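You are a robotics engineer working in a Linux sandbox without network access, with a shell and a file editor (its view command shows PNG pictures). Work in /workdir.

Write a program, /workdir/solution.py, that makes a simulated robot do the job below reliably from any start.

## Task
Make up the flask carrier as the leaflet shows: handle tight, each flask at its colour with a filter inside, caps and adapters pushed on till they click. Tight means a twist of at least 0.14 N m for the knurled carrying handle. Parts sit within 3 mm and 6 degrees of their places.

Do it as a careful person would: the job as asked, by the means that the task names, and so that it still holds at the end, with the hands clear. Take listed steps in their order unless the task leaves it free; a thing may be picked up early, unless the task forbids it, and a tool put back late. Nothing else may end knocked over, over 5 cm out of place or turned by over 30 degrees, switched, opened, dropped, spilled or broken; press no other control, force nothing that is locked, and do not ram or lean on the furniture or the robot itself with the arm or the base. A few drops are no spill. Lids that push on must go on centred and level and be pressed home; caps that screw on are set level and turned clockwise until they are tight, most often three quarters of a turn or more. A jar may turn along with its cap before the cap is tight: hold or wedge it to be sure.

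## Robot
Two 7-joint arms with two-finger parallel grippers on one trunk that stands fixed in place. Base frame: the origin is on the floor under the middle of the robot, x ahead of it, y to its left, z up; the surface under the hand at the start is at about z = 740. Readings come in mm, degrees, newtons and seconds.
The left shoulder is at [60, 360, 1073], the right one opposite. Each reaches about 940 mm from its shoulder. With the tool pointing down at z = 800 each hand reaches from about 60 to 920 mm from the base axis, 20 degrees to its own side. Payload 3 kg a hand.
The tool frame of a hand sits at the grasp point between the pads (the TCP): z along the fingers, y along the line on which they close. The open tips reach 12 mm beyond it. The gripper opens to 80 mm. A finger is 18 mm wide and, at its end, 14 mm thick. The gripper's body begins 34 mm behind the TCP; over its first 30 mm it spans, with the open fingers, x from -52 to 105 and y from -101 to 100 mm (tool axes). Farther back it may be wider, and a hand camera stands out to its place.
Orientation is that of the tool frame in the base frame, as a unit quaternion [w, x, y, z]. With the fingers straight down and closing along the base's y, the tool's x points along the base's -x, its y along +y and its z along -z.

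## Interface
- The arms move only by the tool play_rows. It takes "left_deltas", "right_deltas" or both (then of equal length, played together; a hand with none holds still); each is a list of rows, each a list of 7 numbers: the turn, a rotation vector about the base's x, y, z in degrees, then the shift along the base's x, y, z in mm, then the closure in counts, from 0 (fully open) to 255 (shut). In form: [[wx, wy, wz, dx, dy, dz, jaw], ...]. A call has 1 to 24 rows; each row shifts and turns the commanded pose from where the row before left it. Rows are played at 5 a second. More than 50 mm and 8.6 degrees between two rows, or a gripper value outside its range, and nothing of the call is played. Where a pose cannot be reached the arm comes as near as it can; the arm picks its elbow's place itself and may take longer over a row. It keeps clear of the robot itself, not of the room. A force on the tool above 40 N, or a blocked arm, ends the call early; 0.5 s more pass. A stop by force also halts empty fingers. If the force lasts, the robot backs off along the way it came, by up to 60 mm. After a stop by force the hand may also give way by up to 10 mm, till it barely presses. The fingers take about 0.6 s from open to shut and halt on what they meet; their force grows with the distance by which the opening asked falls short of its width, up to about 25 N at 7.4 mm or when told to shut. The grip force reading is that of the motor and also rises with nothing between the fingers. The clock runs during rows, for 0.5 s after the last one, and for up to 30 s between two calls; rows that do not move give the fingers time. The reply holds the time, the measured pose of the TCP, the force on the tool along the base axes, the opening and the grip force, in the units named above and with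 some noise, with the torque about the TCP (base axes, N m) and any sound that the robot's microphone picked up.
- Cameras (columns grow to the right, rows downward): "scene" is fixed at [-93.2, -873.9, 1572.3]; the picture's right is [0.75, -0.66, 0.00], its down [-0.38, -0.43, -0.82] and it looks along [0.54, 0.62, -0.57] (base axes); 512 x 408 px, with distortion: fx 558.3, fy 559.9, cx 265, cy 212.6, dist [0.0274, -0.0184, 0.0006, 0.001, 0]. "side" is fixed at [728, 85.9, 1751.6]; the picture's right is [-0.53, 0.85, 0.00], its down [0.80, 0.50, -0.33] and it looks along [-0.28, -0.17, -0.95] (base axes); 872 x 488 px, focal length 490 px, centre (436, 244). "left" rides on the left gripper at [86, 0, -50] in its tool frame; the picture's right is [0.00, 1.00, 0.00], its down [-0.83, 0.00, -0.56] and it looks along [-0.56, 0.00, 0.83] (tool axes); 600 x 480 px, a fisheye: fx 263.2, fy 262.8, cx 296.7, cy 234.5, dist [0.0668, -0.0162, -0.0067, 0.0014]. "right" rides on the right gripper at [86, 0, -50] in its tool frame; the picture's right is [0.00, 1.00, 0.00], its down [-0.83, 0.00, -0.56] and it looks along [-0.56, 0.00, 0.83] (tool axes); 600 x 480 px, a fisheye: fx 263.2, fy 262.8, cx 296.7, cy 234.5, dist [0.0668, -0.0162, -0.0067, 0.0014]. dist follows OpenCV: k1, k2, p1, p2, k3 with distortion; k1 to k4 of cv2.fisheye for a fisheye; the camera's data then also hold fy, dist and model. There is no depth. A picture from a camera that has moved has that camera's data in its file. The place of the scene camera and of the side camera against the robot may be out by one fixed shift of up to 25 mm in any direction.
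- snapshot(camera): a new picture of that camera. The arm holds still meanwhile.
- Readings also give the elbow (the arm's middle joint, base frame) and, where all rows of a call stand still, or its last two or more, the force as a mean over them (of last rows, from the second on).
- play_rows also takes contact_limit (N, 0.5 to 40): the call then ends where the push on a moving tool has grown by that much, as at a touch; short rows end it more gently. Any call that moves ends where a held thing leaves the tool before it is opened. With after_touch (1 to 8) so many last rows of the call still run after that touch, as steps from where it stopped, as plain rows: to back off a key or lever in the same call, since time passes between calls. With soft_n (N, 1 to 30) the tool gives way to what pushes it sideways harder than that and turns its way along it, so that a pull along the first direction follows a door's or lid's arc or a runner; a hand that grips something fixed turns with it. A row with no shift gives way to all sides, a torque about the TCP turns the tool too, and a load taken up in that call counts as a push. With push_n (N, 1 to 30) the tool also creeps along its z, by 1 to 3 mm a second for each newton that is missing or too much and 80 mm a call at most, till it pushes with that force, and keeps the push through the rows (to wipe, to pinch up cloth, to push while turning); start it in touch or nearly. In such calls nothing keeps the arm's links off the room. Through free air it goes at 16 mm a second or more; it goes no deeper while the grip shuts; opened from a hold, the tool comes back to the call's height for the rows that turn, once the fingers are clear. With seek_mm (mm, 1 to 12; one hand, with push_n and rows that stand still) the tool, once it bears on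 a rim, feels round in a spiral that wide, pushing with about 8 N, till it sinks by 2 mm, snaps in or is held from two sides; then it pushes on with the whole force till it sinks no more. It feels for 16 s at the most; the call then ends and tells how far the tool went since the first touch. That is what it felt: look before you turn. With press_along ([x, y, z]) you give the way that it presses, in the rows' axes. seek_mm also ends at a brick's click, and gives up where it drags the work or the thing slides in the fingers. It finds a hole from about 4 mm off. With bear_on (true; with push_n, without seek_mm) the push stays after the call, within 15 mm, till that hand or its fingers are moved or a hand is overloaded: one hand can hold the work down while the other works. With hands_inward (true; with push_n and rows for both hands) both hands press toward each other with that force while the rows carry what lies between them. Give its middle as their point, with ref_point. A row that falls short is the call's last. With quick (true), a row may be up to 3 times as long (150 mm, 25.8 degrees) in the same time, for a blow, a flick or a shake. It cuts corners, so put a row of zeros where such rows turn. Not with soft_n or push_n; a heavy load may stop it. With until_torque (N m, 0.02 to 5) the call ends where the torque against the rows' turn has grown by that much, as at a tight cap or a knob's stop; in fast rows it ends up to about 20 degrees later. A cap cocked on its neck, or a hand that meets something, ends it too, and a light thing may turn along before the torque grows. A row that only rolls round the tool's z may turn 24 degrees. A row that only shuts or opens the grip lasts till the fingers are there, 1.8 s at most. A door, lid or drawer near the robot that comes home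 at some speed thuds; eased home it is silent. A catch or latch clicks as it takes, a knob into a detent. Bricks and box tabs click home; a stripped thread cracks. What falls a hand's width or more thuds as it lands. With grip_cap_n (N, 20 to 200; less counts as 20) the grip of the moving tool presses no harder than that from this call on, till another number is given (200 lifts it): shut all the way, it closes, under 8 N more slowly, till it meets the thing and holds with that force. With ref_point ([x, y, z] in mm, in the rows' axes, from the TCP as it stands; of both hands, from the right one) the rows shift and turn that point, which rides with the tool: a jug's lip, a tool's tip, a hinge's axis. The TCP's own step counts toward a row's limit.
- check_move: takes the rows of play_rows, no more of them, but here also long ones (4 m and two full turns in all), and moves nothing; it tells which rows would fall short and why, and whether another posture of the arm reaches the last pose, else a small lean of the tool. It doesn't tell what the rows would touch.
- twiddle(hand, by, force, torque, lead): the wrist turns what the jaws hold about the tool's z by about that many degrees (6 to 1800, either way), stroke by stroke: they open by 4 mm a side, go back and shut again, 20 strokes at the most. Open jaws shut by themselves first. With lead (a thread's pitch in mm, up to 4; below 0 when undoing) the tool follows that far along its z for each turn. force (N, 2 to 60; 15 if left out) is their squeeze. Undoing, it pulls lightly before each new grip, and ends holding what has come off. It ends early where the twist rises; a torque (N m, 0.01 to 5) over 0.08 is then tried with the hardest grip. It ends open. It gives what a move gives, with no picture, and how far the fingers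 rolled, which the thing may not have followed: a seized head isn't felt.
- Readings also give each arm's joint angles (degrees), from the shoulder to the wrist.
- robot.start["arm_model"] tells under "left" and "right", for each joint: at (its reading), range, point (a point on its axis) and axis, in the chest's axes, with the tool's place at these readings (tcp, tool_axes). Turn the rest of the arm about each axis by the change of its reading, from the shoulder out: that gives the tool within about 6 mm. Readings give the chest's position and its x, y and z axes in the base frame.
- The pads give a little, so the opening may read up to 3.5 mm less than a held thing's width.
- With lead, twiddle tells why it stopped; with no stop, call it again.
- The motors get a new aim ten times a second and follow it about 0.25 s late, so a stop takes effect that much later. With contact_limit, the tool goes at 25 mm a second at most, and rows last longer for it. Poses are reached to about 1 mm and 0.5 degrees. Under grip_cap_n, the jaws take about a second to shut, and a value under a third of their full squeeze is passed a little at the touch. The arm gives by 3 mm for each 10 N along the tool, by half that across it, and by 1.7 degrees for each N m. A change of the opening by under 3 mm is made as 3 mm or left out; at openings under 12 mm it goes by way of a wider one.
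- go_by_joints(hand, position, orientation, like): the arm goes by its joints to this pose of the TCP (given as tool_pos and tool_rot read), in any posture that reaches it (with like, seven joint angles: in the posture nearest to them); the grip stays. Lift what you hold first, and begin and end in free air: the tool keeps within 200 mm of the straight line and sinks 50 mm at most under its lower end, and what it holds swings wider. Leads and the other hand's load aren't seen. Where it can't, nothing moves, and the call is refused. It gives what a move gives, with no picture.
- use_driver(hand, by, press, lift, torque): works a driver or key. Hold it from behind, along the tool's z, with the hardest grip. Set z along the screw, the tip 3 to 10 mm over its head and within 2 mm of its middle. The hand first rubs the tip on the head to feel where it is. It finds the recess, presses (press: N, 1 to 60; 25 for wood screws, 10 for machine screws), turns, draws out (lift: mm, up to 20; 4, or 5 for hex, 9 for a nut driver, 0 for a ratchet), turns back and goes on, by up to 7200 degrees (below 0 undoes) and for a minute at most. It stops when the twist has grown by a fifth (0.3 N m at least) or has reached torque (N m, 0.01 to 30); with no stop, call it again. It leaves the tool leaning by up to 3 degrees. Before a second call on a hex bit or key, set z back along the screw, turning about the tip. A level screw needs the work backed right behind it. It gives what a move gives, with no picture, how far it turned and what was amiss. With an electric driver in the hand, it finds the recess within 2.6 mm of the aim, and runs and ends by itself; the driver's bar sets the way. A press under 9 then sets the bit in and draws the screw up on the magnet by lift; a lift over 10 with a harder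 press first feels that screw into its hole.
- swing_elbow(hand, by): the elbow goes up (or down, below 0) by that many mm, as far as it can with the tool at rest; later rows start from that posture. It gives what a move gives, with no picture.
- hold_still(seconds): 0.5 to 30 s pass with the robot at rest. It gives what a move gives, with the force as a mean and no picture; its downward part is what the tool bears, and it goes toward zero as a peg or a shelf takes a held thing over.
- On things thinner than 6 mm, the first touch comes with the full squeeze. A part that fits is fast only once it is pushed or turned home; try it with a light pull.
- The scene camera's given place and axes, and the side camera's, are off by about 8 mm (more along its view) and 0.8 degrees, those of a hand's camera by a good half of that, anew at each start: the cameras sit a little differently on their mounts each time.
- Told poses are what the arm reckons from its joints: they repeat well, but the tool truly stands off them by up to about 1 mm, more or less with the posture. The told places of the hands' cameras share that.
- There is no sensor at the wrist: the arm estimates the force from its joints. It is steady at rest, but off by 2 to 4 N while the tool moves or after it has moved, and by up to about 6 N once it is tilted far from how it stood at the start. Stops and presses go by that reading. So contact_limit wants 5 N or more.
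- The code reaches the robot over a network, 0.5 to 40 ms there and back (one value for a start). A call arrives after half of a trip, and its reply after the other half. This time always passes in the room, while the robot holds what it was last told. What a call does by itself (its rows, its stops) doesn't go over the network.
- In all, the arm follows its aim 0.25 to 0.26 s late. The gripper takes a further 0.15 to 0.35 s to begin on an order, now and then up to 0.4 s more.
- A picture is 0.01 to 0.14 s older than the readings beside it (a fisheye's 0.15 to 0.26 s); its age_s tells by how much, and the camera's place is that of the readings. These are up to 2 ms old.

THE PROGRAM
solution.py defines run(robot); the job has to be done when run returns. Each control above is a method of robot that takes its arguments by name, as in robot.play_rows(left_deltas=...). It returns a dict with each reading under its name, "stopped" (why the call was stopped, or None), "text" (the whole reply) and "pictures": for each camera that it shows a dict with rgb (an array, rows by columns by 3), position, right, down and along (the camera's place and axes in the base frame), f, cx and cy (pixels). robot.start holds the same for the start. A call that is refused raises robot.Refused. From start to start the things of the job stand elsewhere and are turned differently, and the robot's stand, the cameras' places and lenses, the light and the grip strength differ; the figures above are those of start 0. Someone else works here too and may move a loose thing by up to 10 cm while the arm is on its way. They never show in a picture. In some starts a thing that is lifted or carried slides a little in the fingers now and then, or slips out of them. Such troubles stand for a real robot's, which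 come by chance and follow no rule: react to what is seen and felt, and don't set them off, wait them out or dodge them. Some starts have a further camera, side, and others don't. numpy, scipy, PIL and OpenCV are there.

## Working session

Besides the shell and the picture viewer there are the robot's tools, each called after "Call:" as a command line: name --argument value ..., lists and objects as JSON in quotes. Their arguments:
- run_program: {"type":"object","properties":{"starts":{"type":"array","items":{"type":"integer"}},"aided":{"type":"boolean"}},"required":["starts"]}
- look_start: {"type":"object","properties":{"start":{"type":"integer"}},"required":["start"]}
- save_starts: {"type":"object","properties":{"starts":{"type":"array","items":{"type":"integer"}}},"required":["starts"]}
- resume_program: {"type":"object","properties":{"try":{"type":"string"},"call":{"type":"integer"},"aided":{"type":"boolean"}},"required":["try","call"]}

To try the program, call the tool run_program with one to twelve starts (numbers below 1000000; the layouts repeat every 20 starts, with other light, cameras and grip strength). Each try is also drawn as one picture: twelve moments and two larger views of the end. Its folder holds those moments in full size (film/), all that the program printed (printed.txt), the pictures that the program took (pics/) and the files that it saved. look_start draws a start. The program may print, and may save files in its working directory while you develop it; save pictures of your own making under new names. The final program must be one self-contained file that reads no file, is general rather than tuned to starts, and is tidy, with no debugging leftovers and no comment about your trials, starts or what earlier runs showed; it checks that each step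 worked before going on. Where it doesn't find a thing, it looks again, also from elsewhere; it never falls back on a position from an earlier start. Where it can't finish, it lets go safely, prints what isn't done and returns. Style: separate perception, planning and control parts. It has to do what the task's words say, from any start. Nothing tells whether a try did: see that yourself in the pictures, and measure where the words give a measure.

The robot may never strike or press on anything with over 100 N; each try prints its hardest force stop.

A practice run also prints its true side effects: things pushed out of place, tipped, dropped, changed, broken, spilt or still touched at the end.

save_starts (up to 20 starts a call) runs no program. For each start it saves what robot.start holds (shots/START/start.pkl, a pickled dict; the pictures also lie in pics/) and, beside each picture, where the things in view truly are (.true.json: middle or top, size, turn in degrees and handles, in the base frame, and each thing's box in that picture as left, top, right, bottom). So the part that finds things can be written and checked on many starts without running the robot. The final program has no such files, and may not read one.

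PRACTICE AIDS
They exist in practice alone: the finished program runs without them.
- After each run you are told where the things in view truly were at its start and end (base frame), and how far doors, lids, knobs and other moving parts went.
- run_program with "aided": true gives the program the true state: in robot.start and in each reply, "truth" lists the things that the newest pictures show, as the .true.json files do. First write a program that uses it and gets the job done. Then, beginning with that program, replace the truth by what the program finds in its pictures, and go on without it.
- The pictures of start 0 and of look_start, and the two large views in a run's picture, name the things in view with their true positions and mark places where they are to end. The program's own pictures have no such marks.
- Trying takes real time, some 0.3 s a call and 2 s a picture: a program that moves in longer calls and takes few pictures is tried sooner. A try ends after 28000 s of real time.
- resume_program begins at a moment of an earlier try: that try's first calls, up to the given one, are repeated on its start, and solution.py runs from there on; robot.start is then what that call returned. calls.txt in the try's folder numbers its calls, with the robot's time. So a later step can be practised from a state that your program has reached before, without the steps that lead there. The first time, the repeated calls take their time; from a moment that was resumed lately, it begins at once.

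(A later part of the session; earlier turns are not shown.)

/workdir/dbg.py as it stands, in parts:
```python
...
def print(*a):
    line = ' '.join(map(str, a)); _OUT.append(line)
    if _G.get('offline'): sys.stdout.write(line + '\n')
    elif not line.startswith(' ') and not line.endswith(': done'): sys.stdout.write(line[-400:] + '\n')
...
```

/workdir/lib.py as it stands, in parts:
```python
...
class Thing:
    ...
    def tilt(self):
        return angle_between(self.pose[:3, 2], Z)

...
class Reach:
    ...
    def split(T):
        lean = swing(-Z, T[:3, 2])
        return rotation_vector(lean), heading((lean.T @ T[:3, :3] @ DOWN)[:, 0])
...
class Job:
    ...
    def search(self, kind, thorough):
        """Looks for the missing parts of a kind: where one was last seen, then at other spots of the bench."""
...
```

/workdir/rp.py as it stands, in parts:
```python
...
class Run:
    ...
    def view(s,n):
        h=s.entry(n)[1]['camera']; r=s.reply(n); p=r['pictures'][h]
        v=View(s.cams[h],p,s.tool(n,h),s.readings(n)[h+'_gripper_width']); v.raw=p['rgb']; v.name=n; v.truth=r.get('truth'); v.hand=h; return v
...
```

```bash
cd /workdir && cat dv.py | head -70; cat > t37.py <<'E'
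from rp import *
R=Run('023_start58')
print([n for n in R.snaps if 650<n<730])
ims=[]
for n in [660,673,681,684,690,692]:
    v=R.view(n); ims.append(cv2.resize(v.raw[120:440,140:460],None,fx=1.4,fy=1.4,interpolation=cv2.INTER_CUBIC))
im=np.vstack([np.hstack(ims[:3]),np.hstack(ims[3:])]); cv2.imwrite('v/a.png',im[:,:,::-1])
E
python3 t37.py
```

```text
import sys, time, pickle, glob
import lib
from lib import *
from dev_common import shots, label, grid as mosaic, truth as layout_truth
np.set_printoptions(precision=1,suppress=True,linewidth=170)
NOM=pose((86,0,-50),np.column_stack([[0,1,0],unit(np.array([-.8272,0,-.5619])),unit(np.array([-.5619,0,.8272]))]))
def mkviews(S,opening=80):
    cams={};V={}
    for n,(_,c,p,r) in S.items():
        if c in('left','right'):
            cam=cams.setdefault(c,None) or Camera(p); cams[c]=cam
            told=pose(p['position'],Rotation.from_matrix(np.column_stack([p['right'],p['down'],p['along']])).as_matrix())
            V[n]=View(cam,p,told@inverse(NOM),opening.get(n,80) if isinstance(opening,dict) else opening); V[n].raw=p['rgb']; V[n].hand=c; V[n].name=n
    return cams,V
def crop(view,items,half=60,scale=3,centre=None,gain=True,mask=False):
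    """items: list of (shape,T[,colour]); crop round first"""
    sh,T=items[0][:2]
    c=apply(T,sh.middle) if centre is None else centre
    uv=view.project(c); hp=half*263/np.linalg.norm(c-view.eye); s=scale*60/hp
    n=int(2*60*scale)
    M=np.array([[-s,0,n/2+s*uv[0]],[0,-s,n/2+s*uv[1]]])
    raw=view.raw if hasattr(view,'raw') else view.rgb.astype(np.uint8)
    im=cv2.warpAffine(np.ascontiguousarray(raw[:,:,::-1]),M,(n,n),flags=cv2.INTER_CUBIC)
    if gain: im=(255*(im/max(1,np.percentile(im,99.5))).clip(0,1)**.7).astype(np.uint8)
    for it in items:
        P=visible_contour(view,it[0],it[1])[0]
        if not len(P): continue
        for q in view.project(P)@M[:,:2].T+M[:,2]:
            cv2.circle(im,(int(q[0]*8),int(q[1]*8)),8,it[2] if len(it)>2 else (255,0,255),-1,cv2.LINE_AA,3)
    return label(im,getattr(view,'name',''))
def whole(view,items,scale=1):
    raw=view.raw if hasattr(view,'raw') else view.rgb.astype(np.uint8)
    im=cv2.resize(np.ascontiguousarray(raw[:,:,::-1]),None,fx=scale,fy=scale)
    for it in items:
        P=visible_contour(view,it[0],it[1])[0]
        if not len(P): continue
        for q in (view.project(P)+.5)*scale-.5: cv2.circle(im,(int(q[0]*8),int(q[1]*8)),5,it[2] if len(it)>2 else (255,0,255),-1,cv2.LINE_AA,3)
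    return label(im[::-1,::-1],getattr(view,'name',''))
def tpose(t,h):
    return pose(np.array(t['centre'])-h/2*Z,turn(Z,t['yaw']))
STARTS=[20,21,22,25,26,29,30,31,36,37]
def survey(s):
    S=shots(f'012_start{s}'); cams,V=mkviews(S)
    tr=S['start'][3]['truth']; C=tpose([t for t in tr if 'carrier' in t['name']][0],36)
    for h in cams:
        vs=[V[h+str(i)] for i in range(5)]; find_pads(cams[h],vs[:2]); cams[h].first=cams[h].mount.copy(); calibrate(cams[h],vs,C)
    return cams,V,tr,C
def ortho(v,x0,x1,y0,y1,z,res=.5,step=20):
    u,w=np.meshgrid(np.arange(x0,x1,res),np.arange(y1,y0,-res))
    uv=v.project(np.dstack([u,w,0*u+z])).astype(np.float32)
    im=cv2.remap(np.ascontiguousarray(v.raw[:,:,::-1]),uv,None,cv2.INTER_CUBIC); im=(255*(im/255)**.7).astype(np.uint8)
    for k in np.arange(np.ceil(x0/step)*step,x1,step):
        c=int((k-x0)/res); cv2.line(im,(c,0),(c,8),(0,0,255),1); cv2.putText(im,str(int(k)),(c-10,20),0,.35,(0,0,255),1)
    for k in np.arange(np.ceil(y0/step)*step,y1,step):
        c=int((y1-k)/res); cv2.line(im,(0,c),(8,c),(0,0,255),1); cv2.putText(im,str(int(k)),(10,c+3),0,.35,(0,0,255),1)
    return im
[656, 660, 673, 680, 681, 683, 684, 690, 692, 728]
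```

View /workdir/v/a.png

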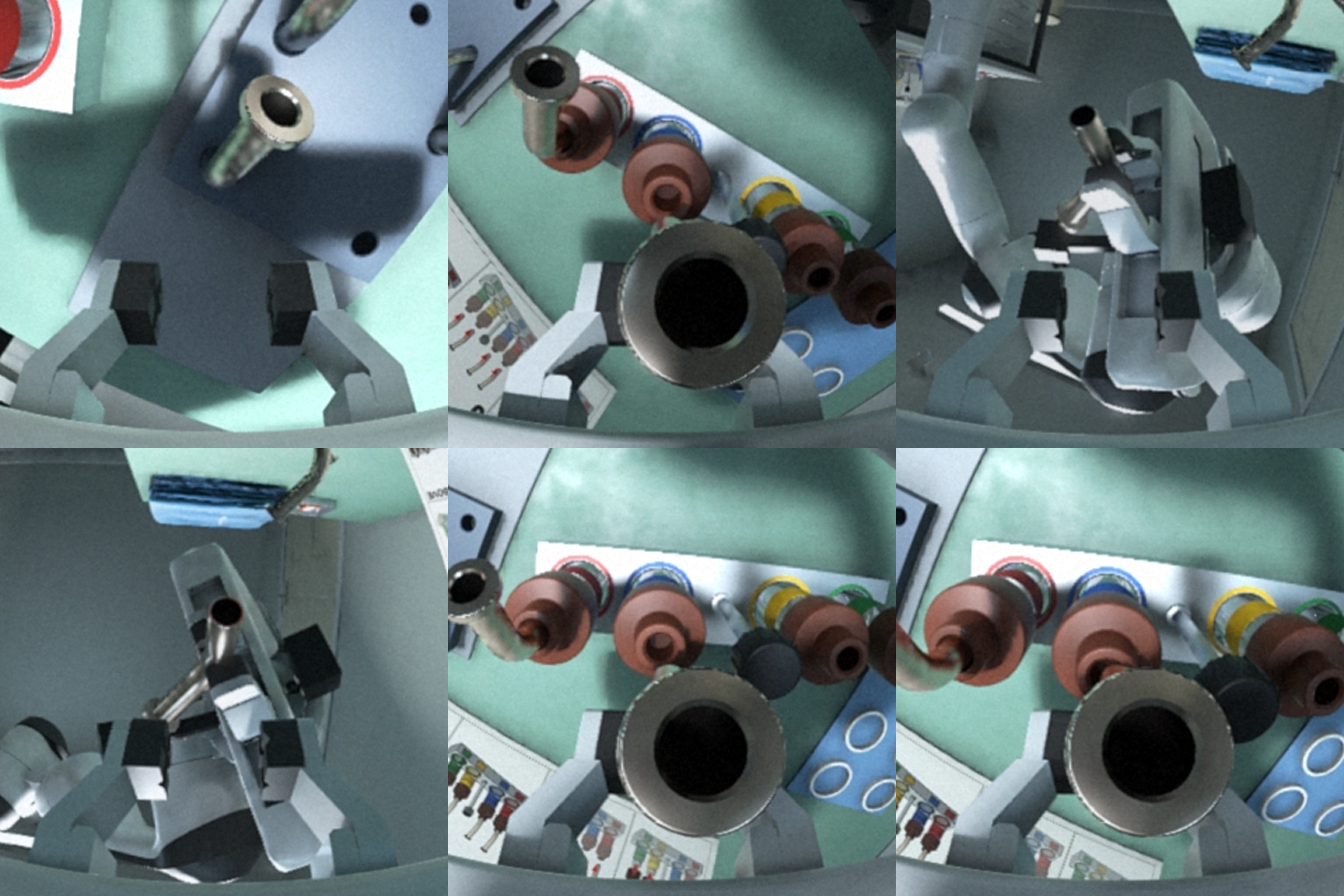

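```bash
cd /workdir && cat > t38.py <<'E'
import glob,re
for f in sorted(glob.glob('runs/0[12]*/debug.txt')):
    run=f.split('/')[1]
    if int(run[:3])<17: continue
    step=None;grip=None;moved=[]
    for l in open(f):
        m=re.search(r'== state \d+: (.*)',l)
        if m: step=m.group(1)
        if not step or not step.startswith('adapter'): continue
        if ' took ' in l: grip=re.search(r'(left|right) tilt.*lean \d+',l).group(0); grip=re.sub(r' depth.*yaw -?\d+','',grip); moved=[]
        if ' held q' in l: moved.append(re.search(r'q (\S+) moved (\[.*?\])',l).group(1)); e=re.search(r'err (\[.*?\]) true tilt (\d+)',l); err=e and e.groups()
        if ' lower ' in l:
            t=l.split(' lower ')[1].split(' F [')[0].split(); 
            print(run[4:],step[11:14],grip,err,t[0],t[1],'P'*sum(x[0]=='P' for x in t),' '.join(x.split(':')[1] for x in t[2:])[-60:])
E
python3 t38.py | sed 's/  */ /g' | cut -c1-170
```

```text
start1 red right tilt 25 pt [ 0. 0. 44.] lean 22 ('[ 0.8 -0.5 -0.8]', '1') -0.5 True -0 0 0 1 -0 0 3 3 7 10 10 13 15 8* 9 12 15 4
start6 red right tilt 15 pt [ 0. 0. 43.] lean 11 ('[ 1.2 -2.4 -0.4]', '2') 0.3 True 1 1 2 2 3 3 5 4 6 8 10 12 13 15 11* 12 14 15 10
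start6 blu right tilt 15 pt [ 0. 0. 43.] lean 11 ('[-0.1 -0.6 -0.6]', '1') 0.2 True 1 1 1 1 0 1 4 5 6 9 9 10 11 13 13 15 11* 12 16 8
start6 yel left tilt 25 pt [ 0. 0. 44.] lean 50 ('[ 0.6 0.6 -0.1]', '0') 0.6 True 4 3 4 4 4 4 7 6 9 11 12 14 16 16 12* 14 16 18 12
start6 gre left tilt 25 pt [ 0. 0. 44.] lean 48 None 0.5 True 3 3 3 3 3 3 6 6 8 10 12 14 15 16 13* 15 18 10
start7 red right tilt 15 pt [ 0. 0. 43.] lean 10 ('[ 1.6 -0.2 -0.6]', '1') -0.4 True -0 0 -0 -1 -1 -1 1 2 4 8 10 11 12 8* 10 11 15 8
start7 blu right tilt 25 pt [ 0. 0. 44.] lean 21 ('[-0. 0.2 -0.5]', '1') -0.4 True -1 -1 -1 -1 -0 -0 3 5 2 5 7 9 10 11 12 7* 8 12 14 7
start7 yel right tilt 25 pt [ 0. 0. 44.] lean 21 None -0.5 True -1 -0 -1 -1 -2 -2 2 2 4 7 8 10 12 9* 8 10 12 14 7
start42 red right tilt 25 pt [ 0. 0. 44.] lean 21 ('[ 0.6 -0. -1.1]', '1') -0.7 True -1 -0 0 0 0 -0 2 2 4 7 9 11 12 6* 8 12 14 4
start42 blu left tilt -15 pt [ 0. 0. 43.] lean 60 ('[ 0.8 -0.1 1.7]', '1') 2.2 True 0 0 1 1 1 3 3 6 8 9 11 13 15 15 10* 13 15 8
start42 yel left tilt -3 pt [ 0. 0. 50.] lean 50 ('[ 2.3 0.9 -1.1]', '1') 0.0 True -0 -0 0 0 -0 2 5 2 5 8 9 11 11 13 8* 10 12 14 15 8
start45 red right tilt 25 pt [ 0. 0. 44.] lean 21 ('[ 0. 0.3 -0.3]', '1') 0.1 True 2 2 3 3 3 3 6 6 8 11 12 12 14 11* 11 13 17 9
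start45 blu right tilt 25 pt [ 0. 0. 44.] lean 20 ('[ 0.2 0. -1.1]', '1') -0.1 True 2 2 2 6 5 4 7 5 8 11 11 13 15 11* 12 14 15 17 10
start45 yel left tilt -15 pt [ 0. 0. 43.] lean 61 ('[ 0. 0.1 -0.1]', '1') 0.5 True -1 -1 -1 -0 0 0 4 3 5 7 9 10 11 12 14 10* 11 13 16 8
start45 gre left tilt -3 pt [ 0. 0. 50.] lean 57 None 1.2 True -0 0 1 -0 -1 2 4 3 5 7 9 10 11 12 8* 10 11 13 16 10
start48 red right tilt 25 pt [ 0. 0. 44.] lean 21 ('[ 1.1 1.1 -1.3]', '3') 1.5 False PPPPPPPPPPPPPPPPP 2 12 12 11 11 11 2 5 8 7 6 7 9 10 12 13 15 15 16 18 19 20 10
start48 red right tilt 15 pt [ 0. 0. 43.] lean 15 ('[ 1.1 1.1 -1.3]', '3') 0.5 True 2 8 11 12 8* 10 11 13 14 16 11
start48 blu right tilt 25 pt [ 0. 0. 44.] lean 21 ('[ 0.2 0.3 -0.3]', '0') -0.3 True -0 0 0 1 0 2 5 3 6 7 9 11 12 13 10* 10 13 15 10
start48 yel right tilt 25 pt [ 0. 0. 44.] lean 21 None 0.0 True -1 -1 1 1 0 -0 4 6 3 6 7 9 11 12 13 9* 11 12 15 8
start56 red right tilt 25 pt [ 0. 0. 44.] lean 22 ('[ 1.3 -3.3 -2.1]', '3') -2.2 True 1 0 1 1 1 0 4 3 7 10 11 13 15 17 18 15* 4
start56 blu right tilt 25 pt [ 0. 0. 44.] lean 21 None -0.4 True 0 0 0 0 0 0 3 3 6 8 10 12 14 16 9* 13 15 6
start56 yel left tilt -15 pt [ 0. 0. 43.] lean 50 ('[ 0.1 -0.1 -0.6]', '1') 0.1 True 0 1 1 1 0 2 4 4 7 9 11 11 13 13 11* 12 14 18 9
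start57 red right tilt 35 pt [ 0. 0. 42.] lean 32 ('[0.3 0.9 0.4]', '3') 1.2 True -2 -1 -1 -2 -1 -1 2 4 4 6 8 9 9 10 12 13 13 8* 10 11 13 7
start57 blu right tilt 25 pt [ 0. 0. 44.] lean 21 ('[-2.1 1.5 -0.4]', '1') 0.2 True PP -1 -1 -0 3 5 10 10 -1 2 2 3 6 7 9 9 11 12 9* 11 11 15 8
start57 yel left tilt 15 pt [ 0. 0. 43.] lean 57 None 0.7 True 0 1 1 2 3 5 7 8 5 6 9 9 11 13 14 15 13* 13 15 7
start57 gre left tilt 25 pt [ 0. 0. 44.] lean 58 ('[0.3 0.2 1.5]', '1') 2.3 True 1 1 1 1 2 4 5 6 8 9 10 11 12 14 10* 10 13 14 16 10
start58 red right tilt 15 pt [ 0. 0. 43.] lean 11 ('[-0.5 1.1 -0.8]', '0') -0.1 True -0 -0 -0 -1 -0 -0 3 2 5 8 9 10 12 7* 8 10 15 6
start58 blu right tilt -20 pt [ 0. 0. 41.] lean 17 ('[ 0.2 -0.7 3.2]', '6') 11.0 False PPPPPP -2 2 4 9 6 8 7 6 8 10 0 4 5 6 7 6 7 8 8 10 12 15 19 8
start58 blu right tilt 25 pt [ 0. 0. 44.] lean 21 None -4.7 False -2 -1 -2 -1 -1 -1 -2 -1 -1 -2 -2 -2 -1 -0 -2
start58 blu right tilt 3 pt [ 0. 0. 50.] lean 1 ('[-0.3 1. 1.7]', '3') -5.3 False -0 -0 0 0 2 1 -1 0 2 2 1 1 0 0 1 0 1
start58 blu right tilt 15 pt [ 0. 0. 43.] lean 58 None -5.0 False -0 -0 0 1 1 0 0 1 0 -0 -0 0 -1 1 1 1 1
start58 blu left tilt 15 pt [ 0. 0. 43.] lean 57 None -4.6 False 0 1 1 0 1 1 1 2 1 1 1 1 1 1 2
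start58 blu left tilt 15 pt [ 0. 0. 43.] lean 55 None -4.6 False 1 0 0 1 1 1 0 0 0 -0 -0 -0 -0 -0 -0 -0
start59 red left tilt 25 pt [ 0. 0. 44.] lean 21 ('[ 1.2 -0.5 -0.2]', '1') 0.4 True 1 2 2 2 3 3 6 7 4 8 9 11 12 14 15 11* 13 14 16 10
start59 blu right tilt -15 pt [ 0. 0. 43.] lean 11 ('[-0.5 0.6 -0.1]', '1') 0.1 True -2 -1 -1 -0 0 0 4 5 3 4 6 7 8 10 12 12 9* 12 14 7
start59 yel left tilt 25 pt [ 0. 0. 44.] lean 59 None 1.4 True 2 2 2 2 2 3 7 5 8 10 11 13 15 11* 11 14 16 10
start59 gre left tilt 25 pt [ 0. 0. 44.] lean 75 ('[ 0.6 -1.2 -0.6]', '1') 0.2 True 1 2 2 2 1 1 4 3 6 9 11 12 12* 10 11 13 16 9
start68 red right tilt 25 pt [ 0. 0. 44.] lean 21 ('[-0. 0.7 -0.2]', '1') -0.4 True -2 -2 -1 -1 -1 -1 0 1 3 4 7 9 10 12 7* 8 10 12 14 8
start68 blu right tilt 25 pt [ 0. 0. 44.] lean 21 ('[ 0.6 0.9 -0.2]', '1') 0.6 True -1 -2 -2 -2 -2 -1 3 1 3 6 7 9 11 11 13 8* 11 13 6
start68 yel right tilt 25 pt [ 0. 0. 44.] lean 21 None -0.9 True -1 -1 -1 -1 2 -1 2 5 2 6 7 8 10 10 12 7* 8 11 13 6
start68 gre right tilt 25 pt [ 0. 0. 44.] lean 47 ('[0.3 0.4 0.2]', '1') 1.0 True -1 -1 -0 0 0 0 3 5 2 6 7 9 10 12 13 11* 11 12 14 8
```

```bash
cd /workdir && grep -v "carrier True" runs/023_start57/debug.txt | sed -n "/state.*cap at blue/,/state.*cap at yellow/p" | cut -c1-330
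```

```text
   #476 t736 == state 11: cap at blue
   #476 t736 choose 0.1s left tilt 0 pt [ 0.  0. 40.] depth 0.0 open 41.0 yaw 0 lean 1 cost 2.2
   #480 t741 confirm True q 0.44 at [617.1 342.2 768.1] tilt 0.4 | err [ 1.1 -0.8 -0.9] true tilt 0
   #488 t751 took w 15.2 F 33.5 left tilt 0 pt [ 0.  0. 40.] depth 0.0 open 41.0 yaw 0 lean 0 cost 2.2
   #492 t758    in hand: true [ 1.8  0.3 17.5] tilt 1 believed [ 0.  -0.1 17.4] w 15.2
   #492 t758 held q 0.51 moved [1.7 0.5 0.2] at [696.2 102.9 928.9] tilt 1.6 | err [ 0.2 -0.1 -0.1] true tilt 1
   #492 t758 support blue flask q 0.39 at [694.9 101.7 800.9] tilt 0.3 | err [-0.1 -0.3 -0.1] true tilt 0
   #494 t759    in hand: true [ 0.9  0.2 17.2] tilt 2 believed [ 1.7  0.5 17.6] w 15.2
   #494 t759 held q 0.49 moved [-0.  -0.1 -0. ] at [694.9 101.7 895.7] tilt 0.2 | err [-0.1  0.7 -0.3] true tilt 2
   #494 t759 support blue flask q 0.50 at [695.1 101.7 800.9] tilt 0.3 | err [ 0.1 -0.3 -0.1] true tilt 0
   #543 t852 lower 22.9 False 905.8:-0 904.3:-0 902.8:2 902.8:6 902.7:9 P902.8:8 902.8:10 P902.5:10 P902.8:11 P902.9:10 P903.0:10 P902.7:10 P902.7:10 P902.8:11 P902.6:10 P902.8:10 P902.7:10 P902.9:11 P902.9:11 P902.8:11 P902.8:11 P902.8:11 P902.6:10 P902.7:8 P902.7:8 P902.2:9 P902.5:9 P902.6:9 P902.6:9 P902.6:10 P902.6:10 P902.6
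cap at blue: it stuck 23 mm above its seat
   #545 t854 == state 12: cap at blue
   #551 t863    in hand: true [ 1.6 -0.2 17.5] tilt 57 believed [ 1.6  0.3 17.5] w 15.2
   #552 t863    in hand: true [ 1.6 -0.2 17.5] tilt 57 believed [ 1.6  0.3 17.5] w 15.2
   #552 t863 held q 0.46 moved [-0.2 -0.1 -0.5] at [ 582.5    8.3 1026.5] tilt 58.2 | err [0.5 0.3 0.5] true tilt 57
   #554 t865    in hand: true [ 1.5 -0.2 17.6] tilt 57 believed [ 1.4 -0.1 16.8] w 15.2
   #555 t865    in hand: true [ 1.5 -0.2 17.6] tilt 57 believed [ 1.4 -0.1 16.8] w 15.2
   #555 t865 held q 0.42 moved [-0.   0.1 -0.3] at [ 582.7    8.5 1026.6] tilt 58.0 | err [0.7 0.5 0.6] true tilt 57
   #555 t865 show right tilt 90 pt [ 0.  0. 12.] depth 0 open 61.0 yaw 58 lean 57 cost 2.4
   #561 t874    in hand: true [ 1.8 -0.1 18. ] tilt 1 believed [ 1.3 -0.  16.6] w 15.2
   #561 t874 held q 0.44 moved [0.2 0.2 0.3] at [695.4 101.8 929. ] tilt 0.2 | err [ 0.4 -0.2  1. ] true tilt 1
   #561 t874 support blue flask q 0.44 at [694.9 101.5 800.9] tilt 0.3 | err [-0.1 -0.5 -0.1] true tilt 0
   #563 t876    in hand: true [ 1.   0.4 17.5] tilt 1 believed [ 1.5  0.2 17. ] w 15.2
   #563 t876 held q 0.48 moved [ 0.1 -0.1  0.3] at [695.6 101.4 895.3] tilt 0.2 | err [-0.4  0.4  0.3] true tilt 1
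   #563 t876 support blue flask q 0.50 at [694.8 101.7 800.9] tilt 0.3 | err [-0.2 -0.3 -0.1] true tilt 0
   #611 t967 lower 22.6 False 905.7:-1 903.7:-0 902.6:1 902.5:4 902.5:8 P902.6:8 P902.6:9 P902.7:8 P902.6:6 902.5:9 P902.4:10 P902.1:11 P902.5:10 P902.2:10 P902.5:10 P902.4:10 P902.3:10 P902.4:11 P902.7:11 P902.5:11 P902.5:11 P902.4:11 P902.4:11 P902.4:11 P902.4:11 P902.6:11 P902.6:11 P902.8:10 P902.4:10 P902.5:11 P902.4:10 P902
cap at blue: it stuck 23 mm above its seat
   #613 t970 == state 13: cap at blue
   #619 t980    in hand: true [ 1.2 -0.1 18. ] tilt 44 believed [ 1.6  0.1 17.3] w 15.2
   #620 t980    in hand: true [ 1.2 -0.1 18. ] tilt 44 believed [ 1.6  0.1 17.3] w 15.2
   #620 t980 held q 0.55 moved [-0.3 -0.2 -0.5] at [ 581.5    6.5 1027.8] tilt 44.3 | err [0.5 0.5 0.8] true tilt 44
   #622 t982    in hand: true [ 1.2 -0.1 18.1] tilt 44 believed [ 1.2 -0.3 16.9] w 15.2
   #623 t982    in hand: true [ 1.2 -0.1 18.1] tilt 44 believed [ 1.2 -0.3 16.9] w 15.2
   #623 t982 held q 0.57 moved [-0.3 -0.2 -0.3] at [ 581.9    6.7 1027.9] tilt 44.3 | err [0.9 0.7 0.9] true tilt 44
   #623 t982 show right tilt 90 pt [ 0.  0. 12.] depth 0 open 61.0 yaw 61 lean 46 cost 2.5
   #629 t992    in hand: true [ 0.8 -0.1 18.1] tilt 1 believed [ 1.  -0.5 16.8] w 15.2
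   #629 t992 held q 0.45 moved [-0.1  0.2  0.3] at [694.8 100.9 929.1] tilt 0.7 | err [-0.2 -0.1  1.1] true tilt 1
   #629 t992 support blue flask q 0.44 at [695.  101.1 800.9] tilt 0.3 | err [ 0.  -0.9 -0.1] true tilt 0
   #631 t994    in hand: true [ 0.7 -0.1 17.6] tilt 1 believed [ 0.9 -0.3 17. ] w 15.2
   #631 t994 held q 0.48 moved [-0.1  0.3  0.1] at [695.1 101.1 895.5] tilt 0.8 | err [0.1 0.1 0.5] true tilt 1
   #631 t994 support blue flask q 0.53 at [695.4 101.2 800.9] tilt 0.4 | err [ 0.4 -0.8 -0.1] true tilt 0
   #680 t1087 lower 23.1 False 906.0:-1 903.9:0 902.7:3 902.6:5 902.4:8 P902.4:9 P902.4:8 P902.4:8 P902.3:9 P902.3:8 P902.5:6 902.5:10 P902.4:9 P902.4:9 P902.5:8 P902.4:8 P902.5:10 P902.5:10 P902.7:8 P902.6:10 P902.7:10 P902.5:10 P902.5:8 P902.6:11 P902.3:9 P902.5:11 P902.5:10 P902.7:9 P902.6:9 P902.6:10 P902.7:11 P902.7:12 P902
cap at blue: it stuck 23 mm above its seat
   #682 t1089 == state 14: cap at blue
   #687 t1098 set_down True 0.2s at [578.1 126.9 762.6] tilt 0.0
   #687 t1098 == state 15: cap at blue
   #687 t1098 choose 0.1s left tilt 0 pt [ 0.  0. 40.] depth 0.0 open 41.0 yaw -15 lean 0 cost 2.2
   #690 t1103    NEW POS brown rubber cap [578. 127. 763.] yaw -134.0 tilt 0
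   #690 t1103 confirm True q 0.43 at [617.4 257.8 767.9] tilt 0.2
   #695 t1110 took w 17.6 F 33.3 left tilt 0 pt [ 0.  0. 40.] depth 0.0 open 41.0 yaw -15 lean 0 cost 2.2
   #699 t1116 held q 0.42 moved [0.6 0.  0.4] at [695.7 101.8 928.7] tilt 0.6
   #699 t1116 support blue flask q 0.40 at [694.4 101.7 800.9] tilt 0.4 | err [ 0.4 -0.3 -0.1] true tilt 0
   #701 t1118 held q 0.46 moved [0.1 0.2 0.1] at [694.7 102.2 895.8] tilt 0.3
   #701 t1118 support blue flask q 0.50 at [694.4 101.5 800.9] tilt 0.4 | err [ 0.4 -0.5 -0.1] true tilt 0
   #728 t1150 [play_rows] stopped=None heard=snap
   #731 t1153 lower 0.4 True 905.8:-1 904.1:-0 902.8:2 902.8:6 902.7:9 P900.5:6 899.8:8 P897.5:6 895.6:5 893.7:5 893.2:7 892.7:9 888.7:7 887.8:6 884.4:1 883.3:-1 882.3:-0 882.1:2 882.0:4 881.9:6 881.9:8 881.6:10 881.0:10* 880.9:12 880.9:14 881.0:8 F [0.1 1.6 8.3]
   #735 t1158 seated cap True q 0.49 dz -0.0  at [694.1 101.7 862.6] tilt 0.0
   #735 t1158 == state 16: cap at yellow
```

```bash
cd /workdir && cat src/e_planning.py
```

```text
# ======================================================================================
# Planning
# ======================================================================================

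SIDES = {"left": 1.0, "right": -1.0}
STANDOFF = 60.0  # a grasp is looked at from this far back along the tool


class Reach:
    """How far an arm's joints stay from their ends at a tool pose, in the best posture with the elbow up."""

    def __init__(self, side, model, chest):
        points, axes, tcp = np.array(model["point"]), np.array(model["axis"]), np.array(model["tcp"])
        tool_z, forearm = unit(tcp - points[6]), points[4] - points[3]
        self.shoulder = points[1] + chest
        self.upper, self.fore = np.linalg.norm(points[3] - points[1]), np.linalg.norm(forearm)
        self.kink = np.radians(angle_between(forearm, axes[4] * np.sign(axes[4] @ forearm)))
        self.length, self.offset = (tcp - points[5]) @ tool_z, np.linalg.norm(np.cross(tcp - points[5], tool_z))
        low, high = model["range"][6]
        rolls = np.tile(np.linspace(low, high, 42), 2)[:, None]  # each roll of the hand leaves two postures
        self.branch = np.repeat([-1, 1], 42)[:, None]
        self.rolls, self.roll_margin = np.radians(rolls) * np.sign(axes[6] @ tool_z), np.minimum(rolls - low, high - rolls)

    def solve(self, tools):
        """For poses of the tool: the margin in degrees (below 0 is out of reach), the wrists and the elbows."""
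        def dot(a, b):
            return np.sum(a * b, axis=-1, keepdims=True)
        x, y, z, tcp = (tools[:, None, :3, column] for column in range(4))
        out = np.sin(self.rolls) * y - np.cos(self.rolls) * x
        wrist = tcp - self.length * z - self.offset * out
        span = np.linalg.norm(wrist - self.shoulder, axis=-1, keepdims=True)
        along = (wrist - self.shoulder) / span
        dip = np.arccos(np.clip((span ** 2 + self.fore ** 2 - self.upper ** 2) / (2 * span * self.fore), -1, 1))
        share = np.cos(dip + self.kink) / np.hypot(dot(z, along), dot(out, along))
        bend = np.arctan2(dot(out, along), dot(z, along)) + self.branch * np.arccos(np.clip(share, -1, 1))
        forearm = np.cos(bend) * z + np.sin(bend) * out
        bulge = unit(dot(forearm, along) * along - forearm)
        swivel = angle_between(bulge, Z - along[..., 2:] * along)[..., None]
        wring = angle_between(np.cross(out, z), np.cross(bulge, along))[..., None]
        margins = np.min(np.broadcast_arrays(
            self.roll_margin - swivel / 2, 95 - np.abs(wrap(np.degrees(bend), 62) - 62), 135 - wring, 70 - 1.5 * swivel,
            np.where(np.abs(share) > 1.02, -90, 90),
            (self.upper + self.fore - 12 - span) / 2 - swivel / 4, (span - 230) / 2 - swivel / 4), axis=0)[..., 0]
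        best = np.arange(len(tools)), np.argmax(np.minimum(margins, 40) - swivel[..., 0] / 10, axis=1)
        elbow = wrist - self.fore * (along * np.cos(dip) - bulge * np.sin(dip))
        return margins[best], wrist[best], elbow[best]

    def margin(self, *tools):
        return self.solve(np.array(tools))[0].min()

    def balls(self, tool):
        """Middles of balls of 65 mm radius that cover the wrist and the forearm."""
        _, wrist, elbow = self.solve(tool[None])
        return np.linspace(wrist[0], elbow[0], 5)


def corners_of(boxes, grow=0.0):
    return np.array([[box.low - grow, box.high + grow] for box in boxes])


HAND_BULK = corners_of(HAND_BODY + [HAND_CAMERA], 2.0)
HAND_SKIN = np.vstack([box.skin(12.0) for box in HAND_BODY + [HAND_CAMERA]])


def hand_boxes(opening, swept=0.0):
    """The hand's boxes as pairs of corners; swept covers its way back along the tool too."""
    boxes = np.vstack([corners_of(fingers(opening)), HAND_BULK])
    boxes[:, 0, 2] -= swept
    return boxes


def hand_skin(tool, opening):
    return apply(tool, np.vstack([HAND_SKIN] + [box.skin(4.0) for box in fingers(opening)]))


def lowest_point(boxes, T):
    return T[2, 3] + (boxes * T[2, :3]).min(axis=1).sum(axis=1).min()


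def gap(boxes, T, cloud, bench=True):
    """The least distance (at most 30) from boxes at a pose to a cloud of points and to the bench."""
    local, least = (cloud - T[:3, 3]) @ T[:3, :3], 30.0
    local = local[((local > boxes[:, 0].min(axis=0) - least) & (local < boxes[:, 1].max(axis=0) + least)).all(axis=1)]
    if len(local):
        outside = np.maximum(boxes[:, 0, None] - local, local - boxes[:, 1, None])
        least = min(least, (np.linalg.norm(np.maximum(outside, 0), axis=2) + np.minimum(outside.max(axis=2), 0)).min())
    return min(least, lowest_point(boxes, T) - TABLE_Z) if bench else least


def sight_gap(eye, target, cloud):
    """How near the points of a cloud come to the line of sight, short of the target's own surroundings."""
    way, length = unit(target - eye), np.linalg.norm(target - eye)
    offsets = cloud[np.linalg.norm(cloud - target, axis=1) > 35] - eye
    return np.linalg.norm(offsets - np.clip(offsets @ way, 0, length - 35)[:, None] * way, axis=1).min(initial=np.inf)


def backed(tool, distance):
    return shifted(tool, -distance * tool[:3, 2])


def between(start, end, count, laps=0):
    """Poses from start to end: the lean of the tool and its turn round the vertical change evenly."""
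    def split(T):
        lean = swing(-Z, T[:3, 2])
        return rotation_vector(lean), heading((lean.T @ T[:3, :3] @ DOWN)[:, 0])
    (lean0, yaw0), (lean1, yaw1) = split(start), split(end)
    yaw = wrap(yaw1 - yaw0)
    yaw -= 360 * laps * np.sign(yaw)
    return [pose(start[:3, 3] + part * (end[:3, 3] - start[:3, 3]),
                 turn(lean0 + part * (lean1 - lean0), 1.0) @ turn(Z, yaw0 + part * yaw) @ DOWN)
            for part in np.linspace(0, 1, count + 1)[1:]]


@dataclass
class Grasp:
    side: str
    grip: Grip
    tool: np.ndarray  # the tool's pose in the base frame
    opening: float
    cost: float


# The costs of the detours that may follow a grasp.
HANDING_COST, MOVING_COST, HANDING_TWICE_COST, SLIDING_COST, VAGUE_COST = 10.0, 26.0, 32.0, 36.0, 70.0


class Planner:
    """Chooses grasps, viewpoints and ways that the arms reach and that keep clear of the things."""

    def __init__(self, scene, arms):
        self.scene, self.arms = scene, arms
        self.shunned = []  # tool poses at which a grasp has failed, or that an arm did not get to

    def distrust(self, *tools):
        """The cost of trying poses like those that have failed."""
        return 8.0 * sum(close(tool, failed, 80, 18) for tool in tools for failed in self.shunned)

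    def cloud(self, *without):
        return np.vstack([np.empty((0, 3))] + [thing.skin for thing in self.scene.things(*without)])

    def other_arm(self, side):
        """Points on the other arm's hand and forearm."""
        arm = self.arms[other(side)]
        ball = 65 * unit(Box((-1, 1), (-1, 1), (-1, 1)).skin(0.6))
        return np.vstack([hand_skin(arm.pose, arm.opening)] + [middle + ball for middle in arm.reach.balls(arm.pose)])

    def room(self, side, tool, boxes, cloud):
        """The least distance from a hand and its forearm to a cloud and to the bench."""
        least = gap(boxes, tool, cloud)
        balls = self.arms[side].reach.balls(tool)
        high = cloud[cloud[:, 2] > balls[:, 2].min() - 100]
        if len(high):
            least = min(least, np.linalg.norm(high - balls[:, None], axis=2).min() - 65)
        return min(least, balls[:, 2].min() - 65 - TABLE_Z)

    def _ranked(self, side, tools, costs, judge, present=None, least=6.0, most=np.inf):
        """Those of some tool poses that are in reach by the least margin and that the judge lets pass, the cheapest first.

        The judge gets a pose's index and gives None, or a further cost with a finding. Yields the whole cost and that
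        finding, as long as it is below the most. Turning away from the present pose, or else from facing ahead, costs too.
        """
        reach, tools = self.arms[side].reach, np.array(tools).reshape(-1, 4, 4)
        leans = angle_between(tools[:, :3, 2], -Z)
        chosen, queue = np.flatnonzero(leans < 65), []
        if len(chosen):
            margins = np.minimum(reach.solve(tools[chosen])[0], reach.solve(pose(70 * Z) @ tools[chosen])[0])
            for i, margin in zip(chosen[margins > least], margins[margins > least]):
                ahead = turn(Z, heading(tools[i, :3, 3] - reach.shoulder)) @ DOWN if present is None else present[:3, :3]
                turned = np.degrees(np.arccos(np.clip((np.sum(tools[i, :3, :3] * ahead) - 1) / 2, -1, 1)))
                cost = costs[i] + (leans[i] / 30) ** 2 + max(0, 35 - margin) / 8 + max(0, 14 - margin)
                cost += turned / (90 if present is None else 25)
                heapq.heappush(queue, (cost, i, None))
        while queue and queue[0][0] < most:
            cost, i, verdict = heapq.heappop(queue)
            if verdict:
                yield cost, verdict[1]
            elif verdict := judge(i):
                heapq.heappush(queue, (cost + verdict[0] + self.distrust(tools[i]), i, verdict))

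    def grasps(self, side, thing, grips, present=None, most=np.inf):
        """The grasps on a part as it lies, the best first. Grips is a dict of the grips to try with a cost for each."""
        own, cloud = thing.skin, self.cloud(thing)
        cloud = cloud[np.linalg.norm(cloud - thing.middle, axis=1) < 450]
        near = cloud[np.linalg.norm(cloud - thing.middle, axis=1) < 130]
        options = [(grip, tool) for grip in grips for tool in grip.tools(thing.pose)]

        def judge(i):
            grip, tool = options[i]
            shut, verdicts = corners_of(fingers(grip.width + 1)), []
            if gap(shut, tool, near) < 0.5 or gap(shut, tool, own, False) < -1.8 or gap(HAND_BULK, tool, cloud[::5]) < -0.5:
                return None
            lifted = min(gap(hand_boxes(grip.width), shifted(tool, rise * Z), cloud) for rise in (15, 35, 60))
            for play in grip.plays:
                boxes = hand_boxes(grip.width + play, STANDOFF)
                room = min(lifted, self.room(side, backed(tool, 4.0), boxes, cloud))
                if room > -0.5 and gap(boxes, tool, near) > -0.5 and gap(boxes, tool, own, False) > 0.5:
                    verdicts.append((60 / (room + 1.5) ** 2 + (grip.plays[0] - play) / 4, (grip, tool, grip.width + play)))
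                    if room > 4:
                        break
            return min(verdicts, key=lambda verdict: verdict[0], default=None)

        costs = [grip.cost + grips[grip] for grip, _ in options]
        for cost, finding in self._ranked(side, [tool for _, tool in options], costs, judge, present, most=most):
            yield Grasp(side, *finding, cost)

    def seating(self, side, kind, colour, held, width, present=None, least=1.0):
        """The cost and the best tool pose at which a part held like this (its pose in the tool frame) is seated.

        A round part keeps the heading that it has at the present pose of the tool, if that is given.
        """
        cloud, goal = self.cloud(*self.scene.stack(colour)), self.scene.goal(kind, colour)
        spins = [0.0] if kind is ADAPTER_KIND else np.arange(0.0, 360, 15)
        if present is not None and kind is not ADAPTER_KIND:
            now = present @ held
            spins = [heading((swing(now[:3, 2], Z) @ now[:3, :3])[:, 0]) - heading(goal[:3, 0])]
        tools = [goal @ pose(R=turn(Z, spin)) @ inverse(held) for spin in spins]

        def judge(i):
            room = min([self.room(side, tools[i], hand_boxes(width + 9, STANDOFF), cloud)]
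                       + [gap(hand_boxes(width), shifted(tools[i], rise * Z), cloud) for rise in (15, 35, 60)])
            sight = sight_gap(apply(tools[i], HAND_CAMERA_AT) + (kind.entry + 12) * Z, goal[:3, 3] + kind.entry * Z, cloud)
            return (10 / room + max(0, 30 - sight) / 6, tools[i]) if room > 1 else None

        return next(self._ranked(side, tools, np.zeros(len(tools)), judge, present, least), None)

    def seatable(self, kind, colour):
        """For each hand, the grips with which it can seat a part, with the costs of that."""
        found = {side: {grip: self.seating(side, kind, colour, inverse(grip.tools()[0]), grip.width, least=7.0)
                        for grip in kind.seating_grips} for side in SIDES}
        return {side: {grip: seating[0] for grip, seating in found[side].items() if seating} for side in SIDES}

    def plan(self, thing, seatable, sides=tuple(SIDES), present=None, final=False):
        """The grasp that best brings a loose part on toward its place, or None.

        The part may go there straight or by way of the other hand. Unless final, it may also be laid in the open to be
        taken anew, go to the other hand and back, or be slid out of a narrow place.
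        """
        kind, best, most = thing.kind, None, np.inf
        every_grip, passing_grips = dict.fromkeys(kind.grips, 0.0), dict.fromkeys(kind.passing_grips, 0.0)

        def can_hand_over(grasp):
            return self.handing(grasp.side, thing, inverse(grasp.tool) @ thing.pose, grasp.grip, seatable[other(grasp.side)])

        def can_hand_twice(grasp):
            return self.handing(grasp.side, thing, inverse(grasp.tool) @ thing.pose, grasp.grip, passing_grips)

        def can_move(grasp):
            return self.setting_down(grasp.side, thing, inverse(grasp.tool) @ thing.pose, grasp.grip, seatable)

        def can_slide(grasp):
            return self.sliding(grasp.side, thing, grasp.tool)

        def can_loosen(grasp):
            return self.loosening(grasp.side, thing, grasp.tool)

        ways = [(0.0, side, seatable[side], None, 1) for side in sides]
        ways += [(HANDING_COST + min(seatable[other(side)].values()), side, passing_grips, can_hand_over, 20)
                 for side in sides if seatable[other(side)]]
        if not final:
            cramped = kind.presses and not thing.in_hole and not self.lies_open(thing, 0 * Z)
            presses = dict.fromkeys(kind.presses if cramped else (), 0.0)
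            ways += [(MOVING_COST, side, every_grip, can_move, 6) for side in sides]
            ways += [(HANDING_TWICE_COST, side, every_grip, can_hand_twice, 12) for side in sides if seatable[side]]
            ways += [(SLIDING_COST, side, presses, can_slide, 12) for side in sides]
            ways += [(VAGUE_COST, side, every_grip, None, 1) for side in sides]
            ways += [(VAGUE_COST + 10, side, presses, can_loosen, 12) for side in sides]
        for detour, side, grips, works, tries in ways:
            for grasp in itertools.islice(self.grasps(side, thing, grips, present, most - detour), tries * (detour < most)):
                if works is None or works(grasp) is not None:
                    grasp.cost += detour
                    best, most = grasp, grasp.cost
                    break
        return best

    def handing(self, side, thing, held, grip, new_grips):
        """The giving hand's pose and the other hand's grasp for a hand-over to one of some grips (with costs), or None."""
        taker, options, cloud = other(side), [], self.cloud(thing)
        giver = inverse(held)  # all is first worked out in the part's frame
        giver_skin = np.vstack([hand_skin(backed(giver, back), grip.width + 10) for back in (0, 25)])
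        for new_grip in sorted(new_grips, key=lambda new: new.cost + new_grips[new])[:8]:
            for tool in new_grip.tools():
                room = gap(hand_boxes(new_grip.width + 14, STANDOFF), tool, giver_skin, False)
                if room > 2.5 and angle_between(tool[:3, 2], giver[:3, 2]) > 55:
                    options += [(new_grip.cost + new_grips[new_grip] + 10 / room + cost, new_grip, T @ giver, T @ tool)
                                for cost, T in self._meetings(side, giver, tool)]
        for cost, new_grip, giving, taking in sorted(options, key=lambda option: option[0] + self.distrust(*option[2:]))[:40]:
            apart = np.linalg.norm(self.arms[side].reach.balls(giving)[:, None] - self.arms[taker].reach.balls(taking), axis=2)
            if apart.min() > 170 and min(gap(hand_boxes(40), T, cloud) for T in (giving, taking)) > 20:
                return giving, Grasp(taker, new_grip, taking, new_grip.width + 14, cost)
        return None

    def _meetings(self, side, giver, taker):
        """Poses of the part over the bench, with their costs, at which both hands reach it, each from its own side."""
        place = np.array([max(500.0, self.scene.bench()[0, 0] + 70), 0.0, 1020.0])
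        inward = unit(SIDES[side] * (taker[:3, 2] - giver[:3, 2]))
        onward = unit(taker[:3, 2] + giver[:3, 2] + 0.01 * giver[:3, 0])
        onward = unit(onward - onward @ inward * inward)
        own = np.column_stack([np.cross(onward, inward), inward, -onward])
        turns = [turn(Z, yaw) @ turn(Y, -pitch) @ own.T for yaw in (-30, 0, 30) for pitch in (-40, -20, 0, 20, 40)]
        poses = np.array([pose(place - R @ taker[:3, 3], R) for R in turns])
        margins = np.minimum(self.arms[side].reach.solve(poses @ giver)[0], self.arms[other(side)].reach.solve(poses @ taker)[0])
        return [(max(0, 50 - margin) / 6, T) for margin, T in zip(margins, poses) if margin > 10]

    def open_places(self, cloud):
        """Points, well apart, on free stretches of the bench among the fixtures and on the tray, with how free they are."""
        scene = self.scene
        places = scene.resting_places(scene.bench() + ((50, 0), (-70, 0)), 10.0)
        free = np.zeros(len(places))
        for level in (TABLE_Z, TABLE_Z + SHEET):
            here = places[:, 2] == level
            others = np.vstack([places[~here], cloud[cloud[:, 2] > level + 1]] + [thing.skin for thing in [scene.mat] if thing])
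            free[here] = np.minimum(cKDTree(others[:, :2]).query(places[here, :2])[0], 80)
        kept = []
        for i in np.argsort(-free):
            if free[i] > 35 and all(np.linalg.norm(places[i] - places[j]) > 70 for j in kept):
                kept.append(i)
        return places[kept], free[kept]

    def setting_down(self, side, thing, held, grip, seatable=None, anyhow=False):
        """The tool pose at which a held part lies in the open, so that it can go on from there if seatable is given.

        With anyhow it is stood there just as it hangs, even if it will topple.
        """
        cloud, rest, options, costs = self.cloud(thing), DOWN @ held[:3, :3], [], []
        if not anyhow and thing.kind.rests[0] is UPRIGHT and abs(rest[2, 2]) > 0.6:
            rest = swing(rest[:, 2] * np.sign(rest[2, 2]), Z) @ rest
        elif not anyhow:
            rest = toppled(thing.shape, pose(R=rest), lambda points: 0.0)[:3, :3]
        boxes, (places, frees) = hand_boxes(grip.width + 18), self.open_places(cloud)
        shoulders = np.array([arm.reach.shoulder for arm in self.arms.values()])
        for (spot, place), R in itertools.product(enumerate(places), yaws(45)):
            T = resting_on(thing.shape, R @ rest, place)
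            drop = 1 + max(0.0, place[2] - lowest_point(boxes, T @ inverse(held)))
            if drop < 12:
                options.append((spot, T, shifted(T @ inverse(held), drop * Z)))
                costs.append((80 - frees[spot]) / 10 + np.linalg.norm(shoulders - place, axis=1).max() / 100 + drop)
        tries = np.zeros(len(places))

        def judge(i):
            spot, T, tool = options[i]
            laid = Thing(thing.shape, T, thing.kind)
            around = cloud[cloud[:, 2] > laid.skin[:, 2].min()]
            if tries[spot] > 2 or tries.sum() > 20 or np.linalg.norm(laid.skin - thing.skin, axis=1).max() < 20:
                return None
            if len(around) and cKDTree(laid.skin).query(around, distance_upper_bound=10)[0].min() < 10:
                return None
            if self.room(side, backed(tool, 5.0), hand_boxes(grip.width + 18, STANDOFF), around) < 4:
                return None
            tries[spot] += 1
            return (0.0, tool) if seatable is None or self.plan(laid, seatable, final=True) else None

        best = next(self._ranked(side, [tool for *_, tool in options], costs, judge), None)

    def slides(self, side, thing, tool):
        """Yields the ways along which a part that is pressed at this tool pose can be slid, the easiest first.

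        Each has its cost, the room round the part at its end, and its level steps.
        """
        scene, cloud, skin, boxes = self.scene, self.cloud(thing), thing.skin[::3], hand_boxes(1.0)
        cloud = cloud[np.linalg.norm(cloud - thing.middle, axis=1) < 500]
        tree, tall = cKDTree(cloud[cloud[:, 2] > skin[:, 2].min() + 1]), cloud[cloud[:, 2] > TABLE_Z + SHEET + 1]

        def buried(shift):
            return sum(other.holds(skin + shift + 2.5 * Z).sum() for other in scene.things(thing)
                       if np.linalg.norm(other.middle - thing.middle - shift) < other.shape.reach + thing.shape.reach)

        def room(shift):
            return min(gap(boxes, shifted(tool, shift - sunk * Z), tall, False) for sunk in (0, SHEET))

        def passable(shift):
            return (scene.overhang(skin + shift) <= overhang and self.arms[side].reach.margin(shifted(tool, shift)) > -1
                    and room(shift) > least_room and buried(shift) <= most_buried)

        least_room, most_buried, overhang = min(4.0, room(0 * Z) - 0.5), buried(0 * Z), scene.overhang(skin)
        queue, seen = [(0.0, (0, 0), np.empty((0, 3)))], {(0, 0)}
        while queue:
            cost, cell, steps = heapq.heappop(queue)
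            free = tree.query(skin + steps.sum(axis=0))[0].min()
            yield cost, free, steps
            for step in itertools.product((-1, 0, 1), repeat=2):
                onward, way = tuple(np.add(cell, step)), np.vstack([steps, (8.0 * step[0], 8.0 * step[1], 0)])
                if onward not in seen and np.hypot(*onward) < 30:
                    seen.add(onward)
                    if passable(way.sum(axis=0)):
                        heapq.heappush(queue, (cost + np.linalg.norm(way[-1]) * (1 + 12 / (free + 2)), onward, way))

    def sliding(self, side, thing, tool):
        """The level steps that slide a pressed part to where it can be gripped, or None."""
        tried = [0 * Z]
        for cost, free, steps in self.slides(side, thing, tool):
            if free > max(12, 42 - cost / 15) and np.linalg.norm(tried - steps.sum(axis=0), axis=1).min() > 24:
                tried.append(steps.sum(axis=0))
                if self.lies_open(thing, tried[-1]):
                    return steps
                if len(tried) > 12:
                    break
        return None

    def loosening(self, side, thing, tool):
        """The level steps that slide a pressed part to where it has the most room, or None if that is hardly more."""
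        ways = list(itertools.islice(self.slides(side, thing, tool), 300))
        _, free, steps = max(ways, key=lambda way: way[1] - way[0] / 40)
        return steps if free > ways[0][1] + 6 else None

    def lies_open(self, thing, shift):
        """Whether there would be ample room to grip a part after a level shift."""
        before, grips = thing.pose, dict.fromkeys(thing.kind.grips, 0.0)
        thing.pose = toppled(thing.shape, shifted(before, shift), self.scene.surface) if shift.any() else before
        found = any(next(self.grasps(side, thing, grips, most=9.0), None) for side in SIDES)
        thing.pose = before
        return found

    def viewpoint(self, side, target, distance, yaw, slant, lowest=0.0):
        """A tool pose from which the camera looks at a target about as asked, with a clear sight if it can be; or None."""
        cloud, arm = np.vstack([self.cloud(), self.other_arm(side)]), self.arms[side]
        tall = cloud[cloud[:, 2] > target[2] + 60]
        for clear, further, veer in itertools.product((22, 0), (0, 25, 50, 90, 140), (0, 25, -25, 50, -50)):
            R = turn(Z, yaw + veer) @ turn(Y, max(0.0, 22 - slant)) @ DOWN
            eye = target + (distance + further) * turn(Z, yaw + veer) @ turn(Y, -slant) @ Z
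            tool = pose(eye - R @ HAND_CAMERA_AT, R)
            if (tool[2, 3] >= lowest and sight_gap(eye, target, tall) >= clear and arm.reach.margin(tool) > 8
                    and self.room(side, tool, self._load(side), cloud) > 15):
                return tool
        return None

    def _load(self, side):
        """The boxes of a hand as it is now, with what it holds."""
        arm = self.arms[side]
        if arm.part is None:
            return hand_boxes(80.0)
        skins = [apply(arm.held, solid.skin(4.0)) for solid in arm.part.shape.solids]
        return np.vstack([hand_boxes(arm.opening), [[skin.min(axis=0), skin.max(axis=0)] for skin in skins]])

    @staticmethod
    def _from_under(tool, boxes, cloud):
        """The pose beside a given one from which the way up is clear: the same, unless something hangs over it."""
        best, most, need = tool, -np.inf, min(9.0, gap(boxes, tool, cloud, False) - 1)
        rises = np.arange(12, cloud[:, 2].max() - lowest_point(boxes, tool), 12)
        for aside in [0 * Z, *(length * way for length in (20, 45, 80) for way in spokes(Z, 1.0, 1.0))]:
            way = [*np.linspace(0.2 * aside, aside, 5), *(aside + rise * Z for rise in rises)]
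            room = min(gap(boxes, shifted(tool, shift), cloud, False) for shift in way)
            if room > most + 1 or room > need:
                best, most = shifted(tool, aside), room
            if room > need:
                break
        return best

    def routes(self, side, end, opening=None):
        """Clear ways, the hand turning one way round and then the other.

        Each has legs of poses: straight there, or aside, up, across, down and aside again. A long way passes over the
        height of all loose things, since they may have been moved.
        """
        arm = self.arms[side]
        start, things = arm.pose, self.cloud(arm.part)
        cloud = np.vstack([things, self.other_arm(side)])
        boxes = self._load(side) if arm.part or opening is None else np.vstack([hand_boxes(opening), hand_boxes(arm.opening)])
        ends = min(self.room(side, T, boxes, cloud) for T in (start, end))
        feet = [self._from_under(T, boxes, things) if len(things) else T for T in (start, end)]
        top, far = max(start[2, 3], end[2, 3]), np.linalg.norm((end - start)[:2, 3]) > 100
        floor = max((thing.skin[:, 2].max() for thing in self.scene.loose), default=TABLE_Z) if far else TABLE_Z
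        for laps in sorted((0, 1), key=lambda laps: -min(arm.reach.margin(*between(start, end, 24, laps)), 3.0)):
            for height in [None] + list(np.arange(top, max(top, 1130) + 1, 20)):
                over = [start, end] if height is None else [shifted(T, (height - T[2, 3]) * Z) for T in feet]
                count = 2 + int(np.linalg.norm(over[1][:3, 3] - over[0][:3, 3]) / 20
                                + np.linalg.norm(rotation_vector(end[:3, :3] @ start[:3, :3].T)) / 8) + 24 * laps
                across = between(*over, count, laps)
                need = min(14.0, ends - 1) if height is None and count < 5 else 14.0
                if all(min(lowest_point(boxes, T) - floor, self.room(side, T, boxes, cloud)) > need for T in across[:-1]):
                    yield [across] if height is None else [[feet[0]], [over[0]], across, [feet[1]], [end]]
                    break


def other(side):
    return "left" if side == "right" else "right"
```

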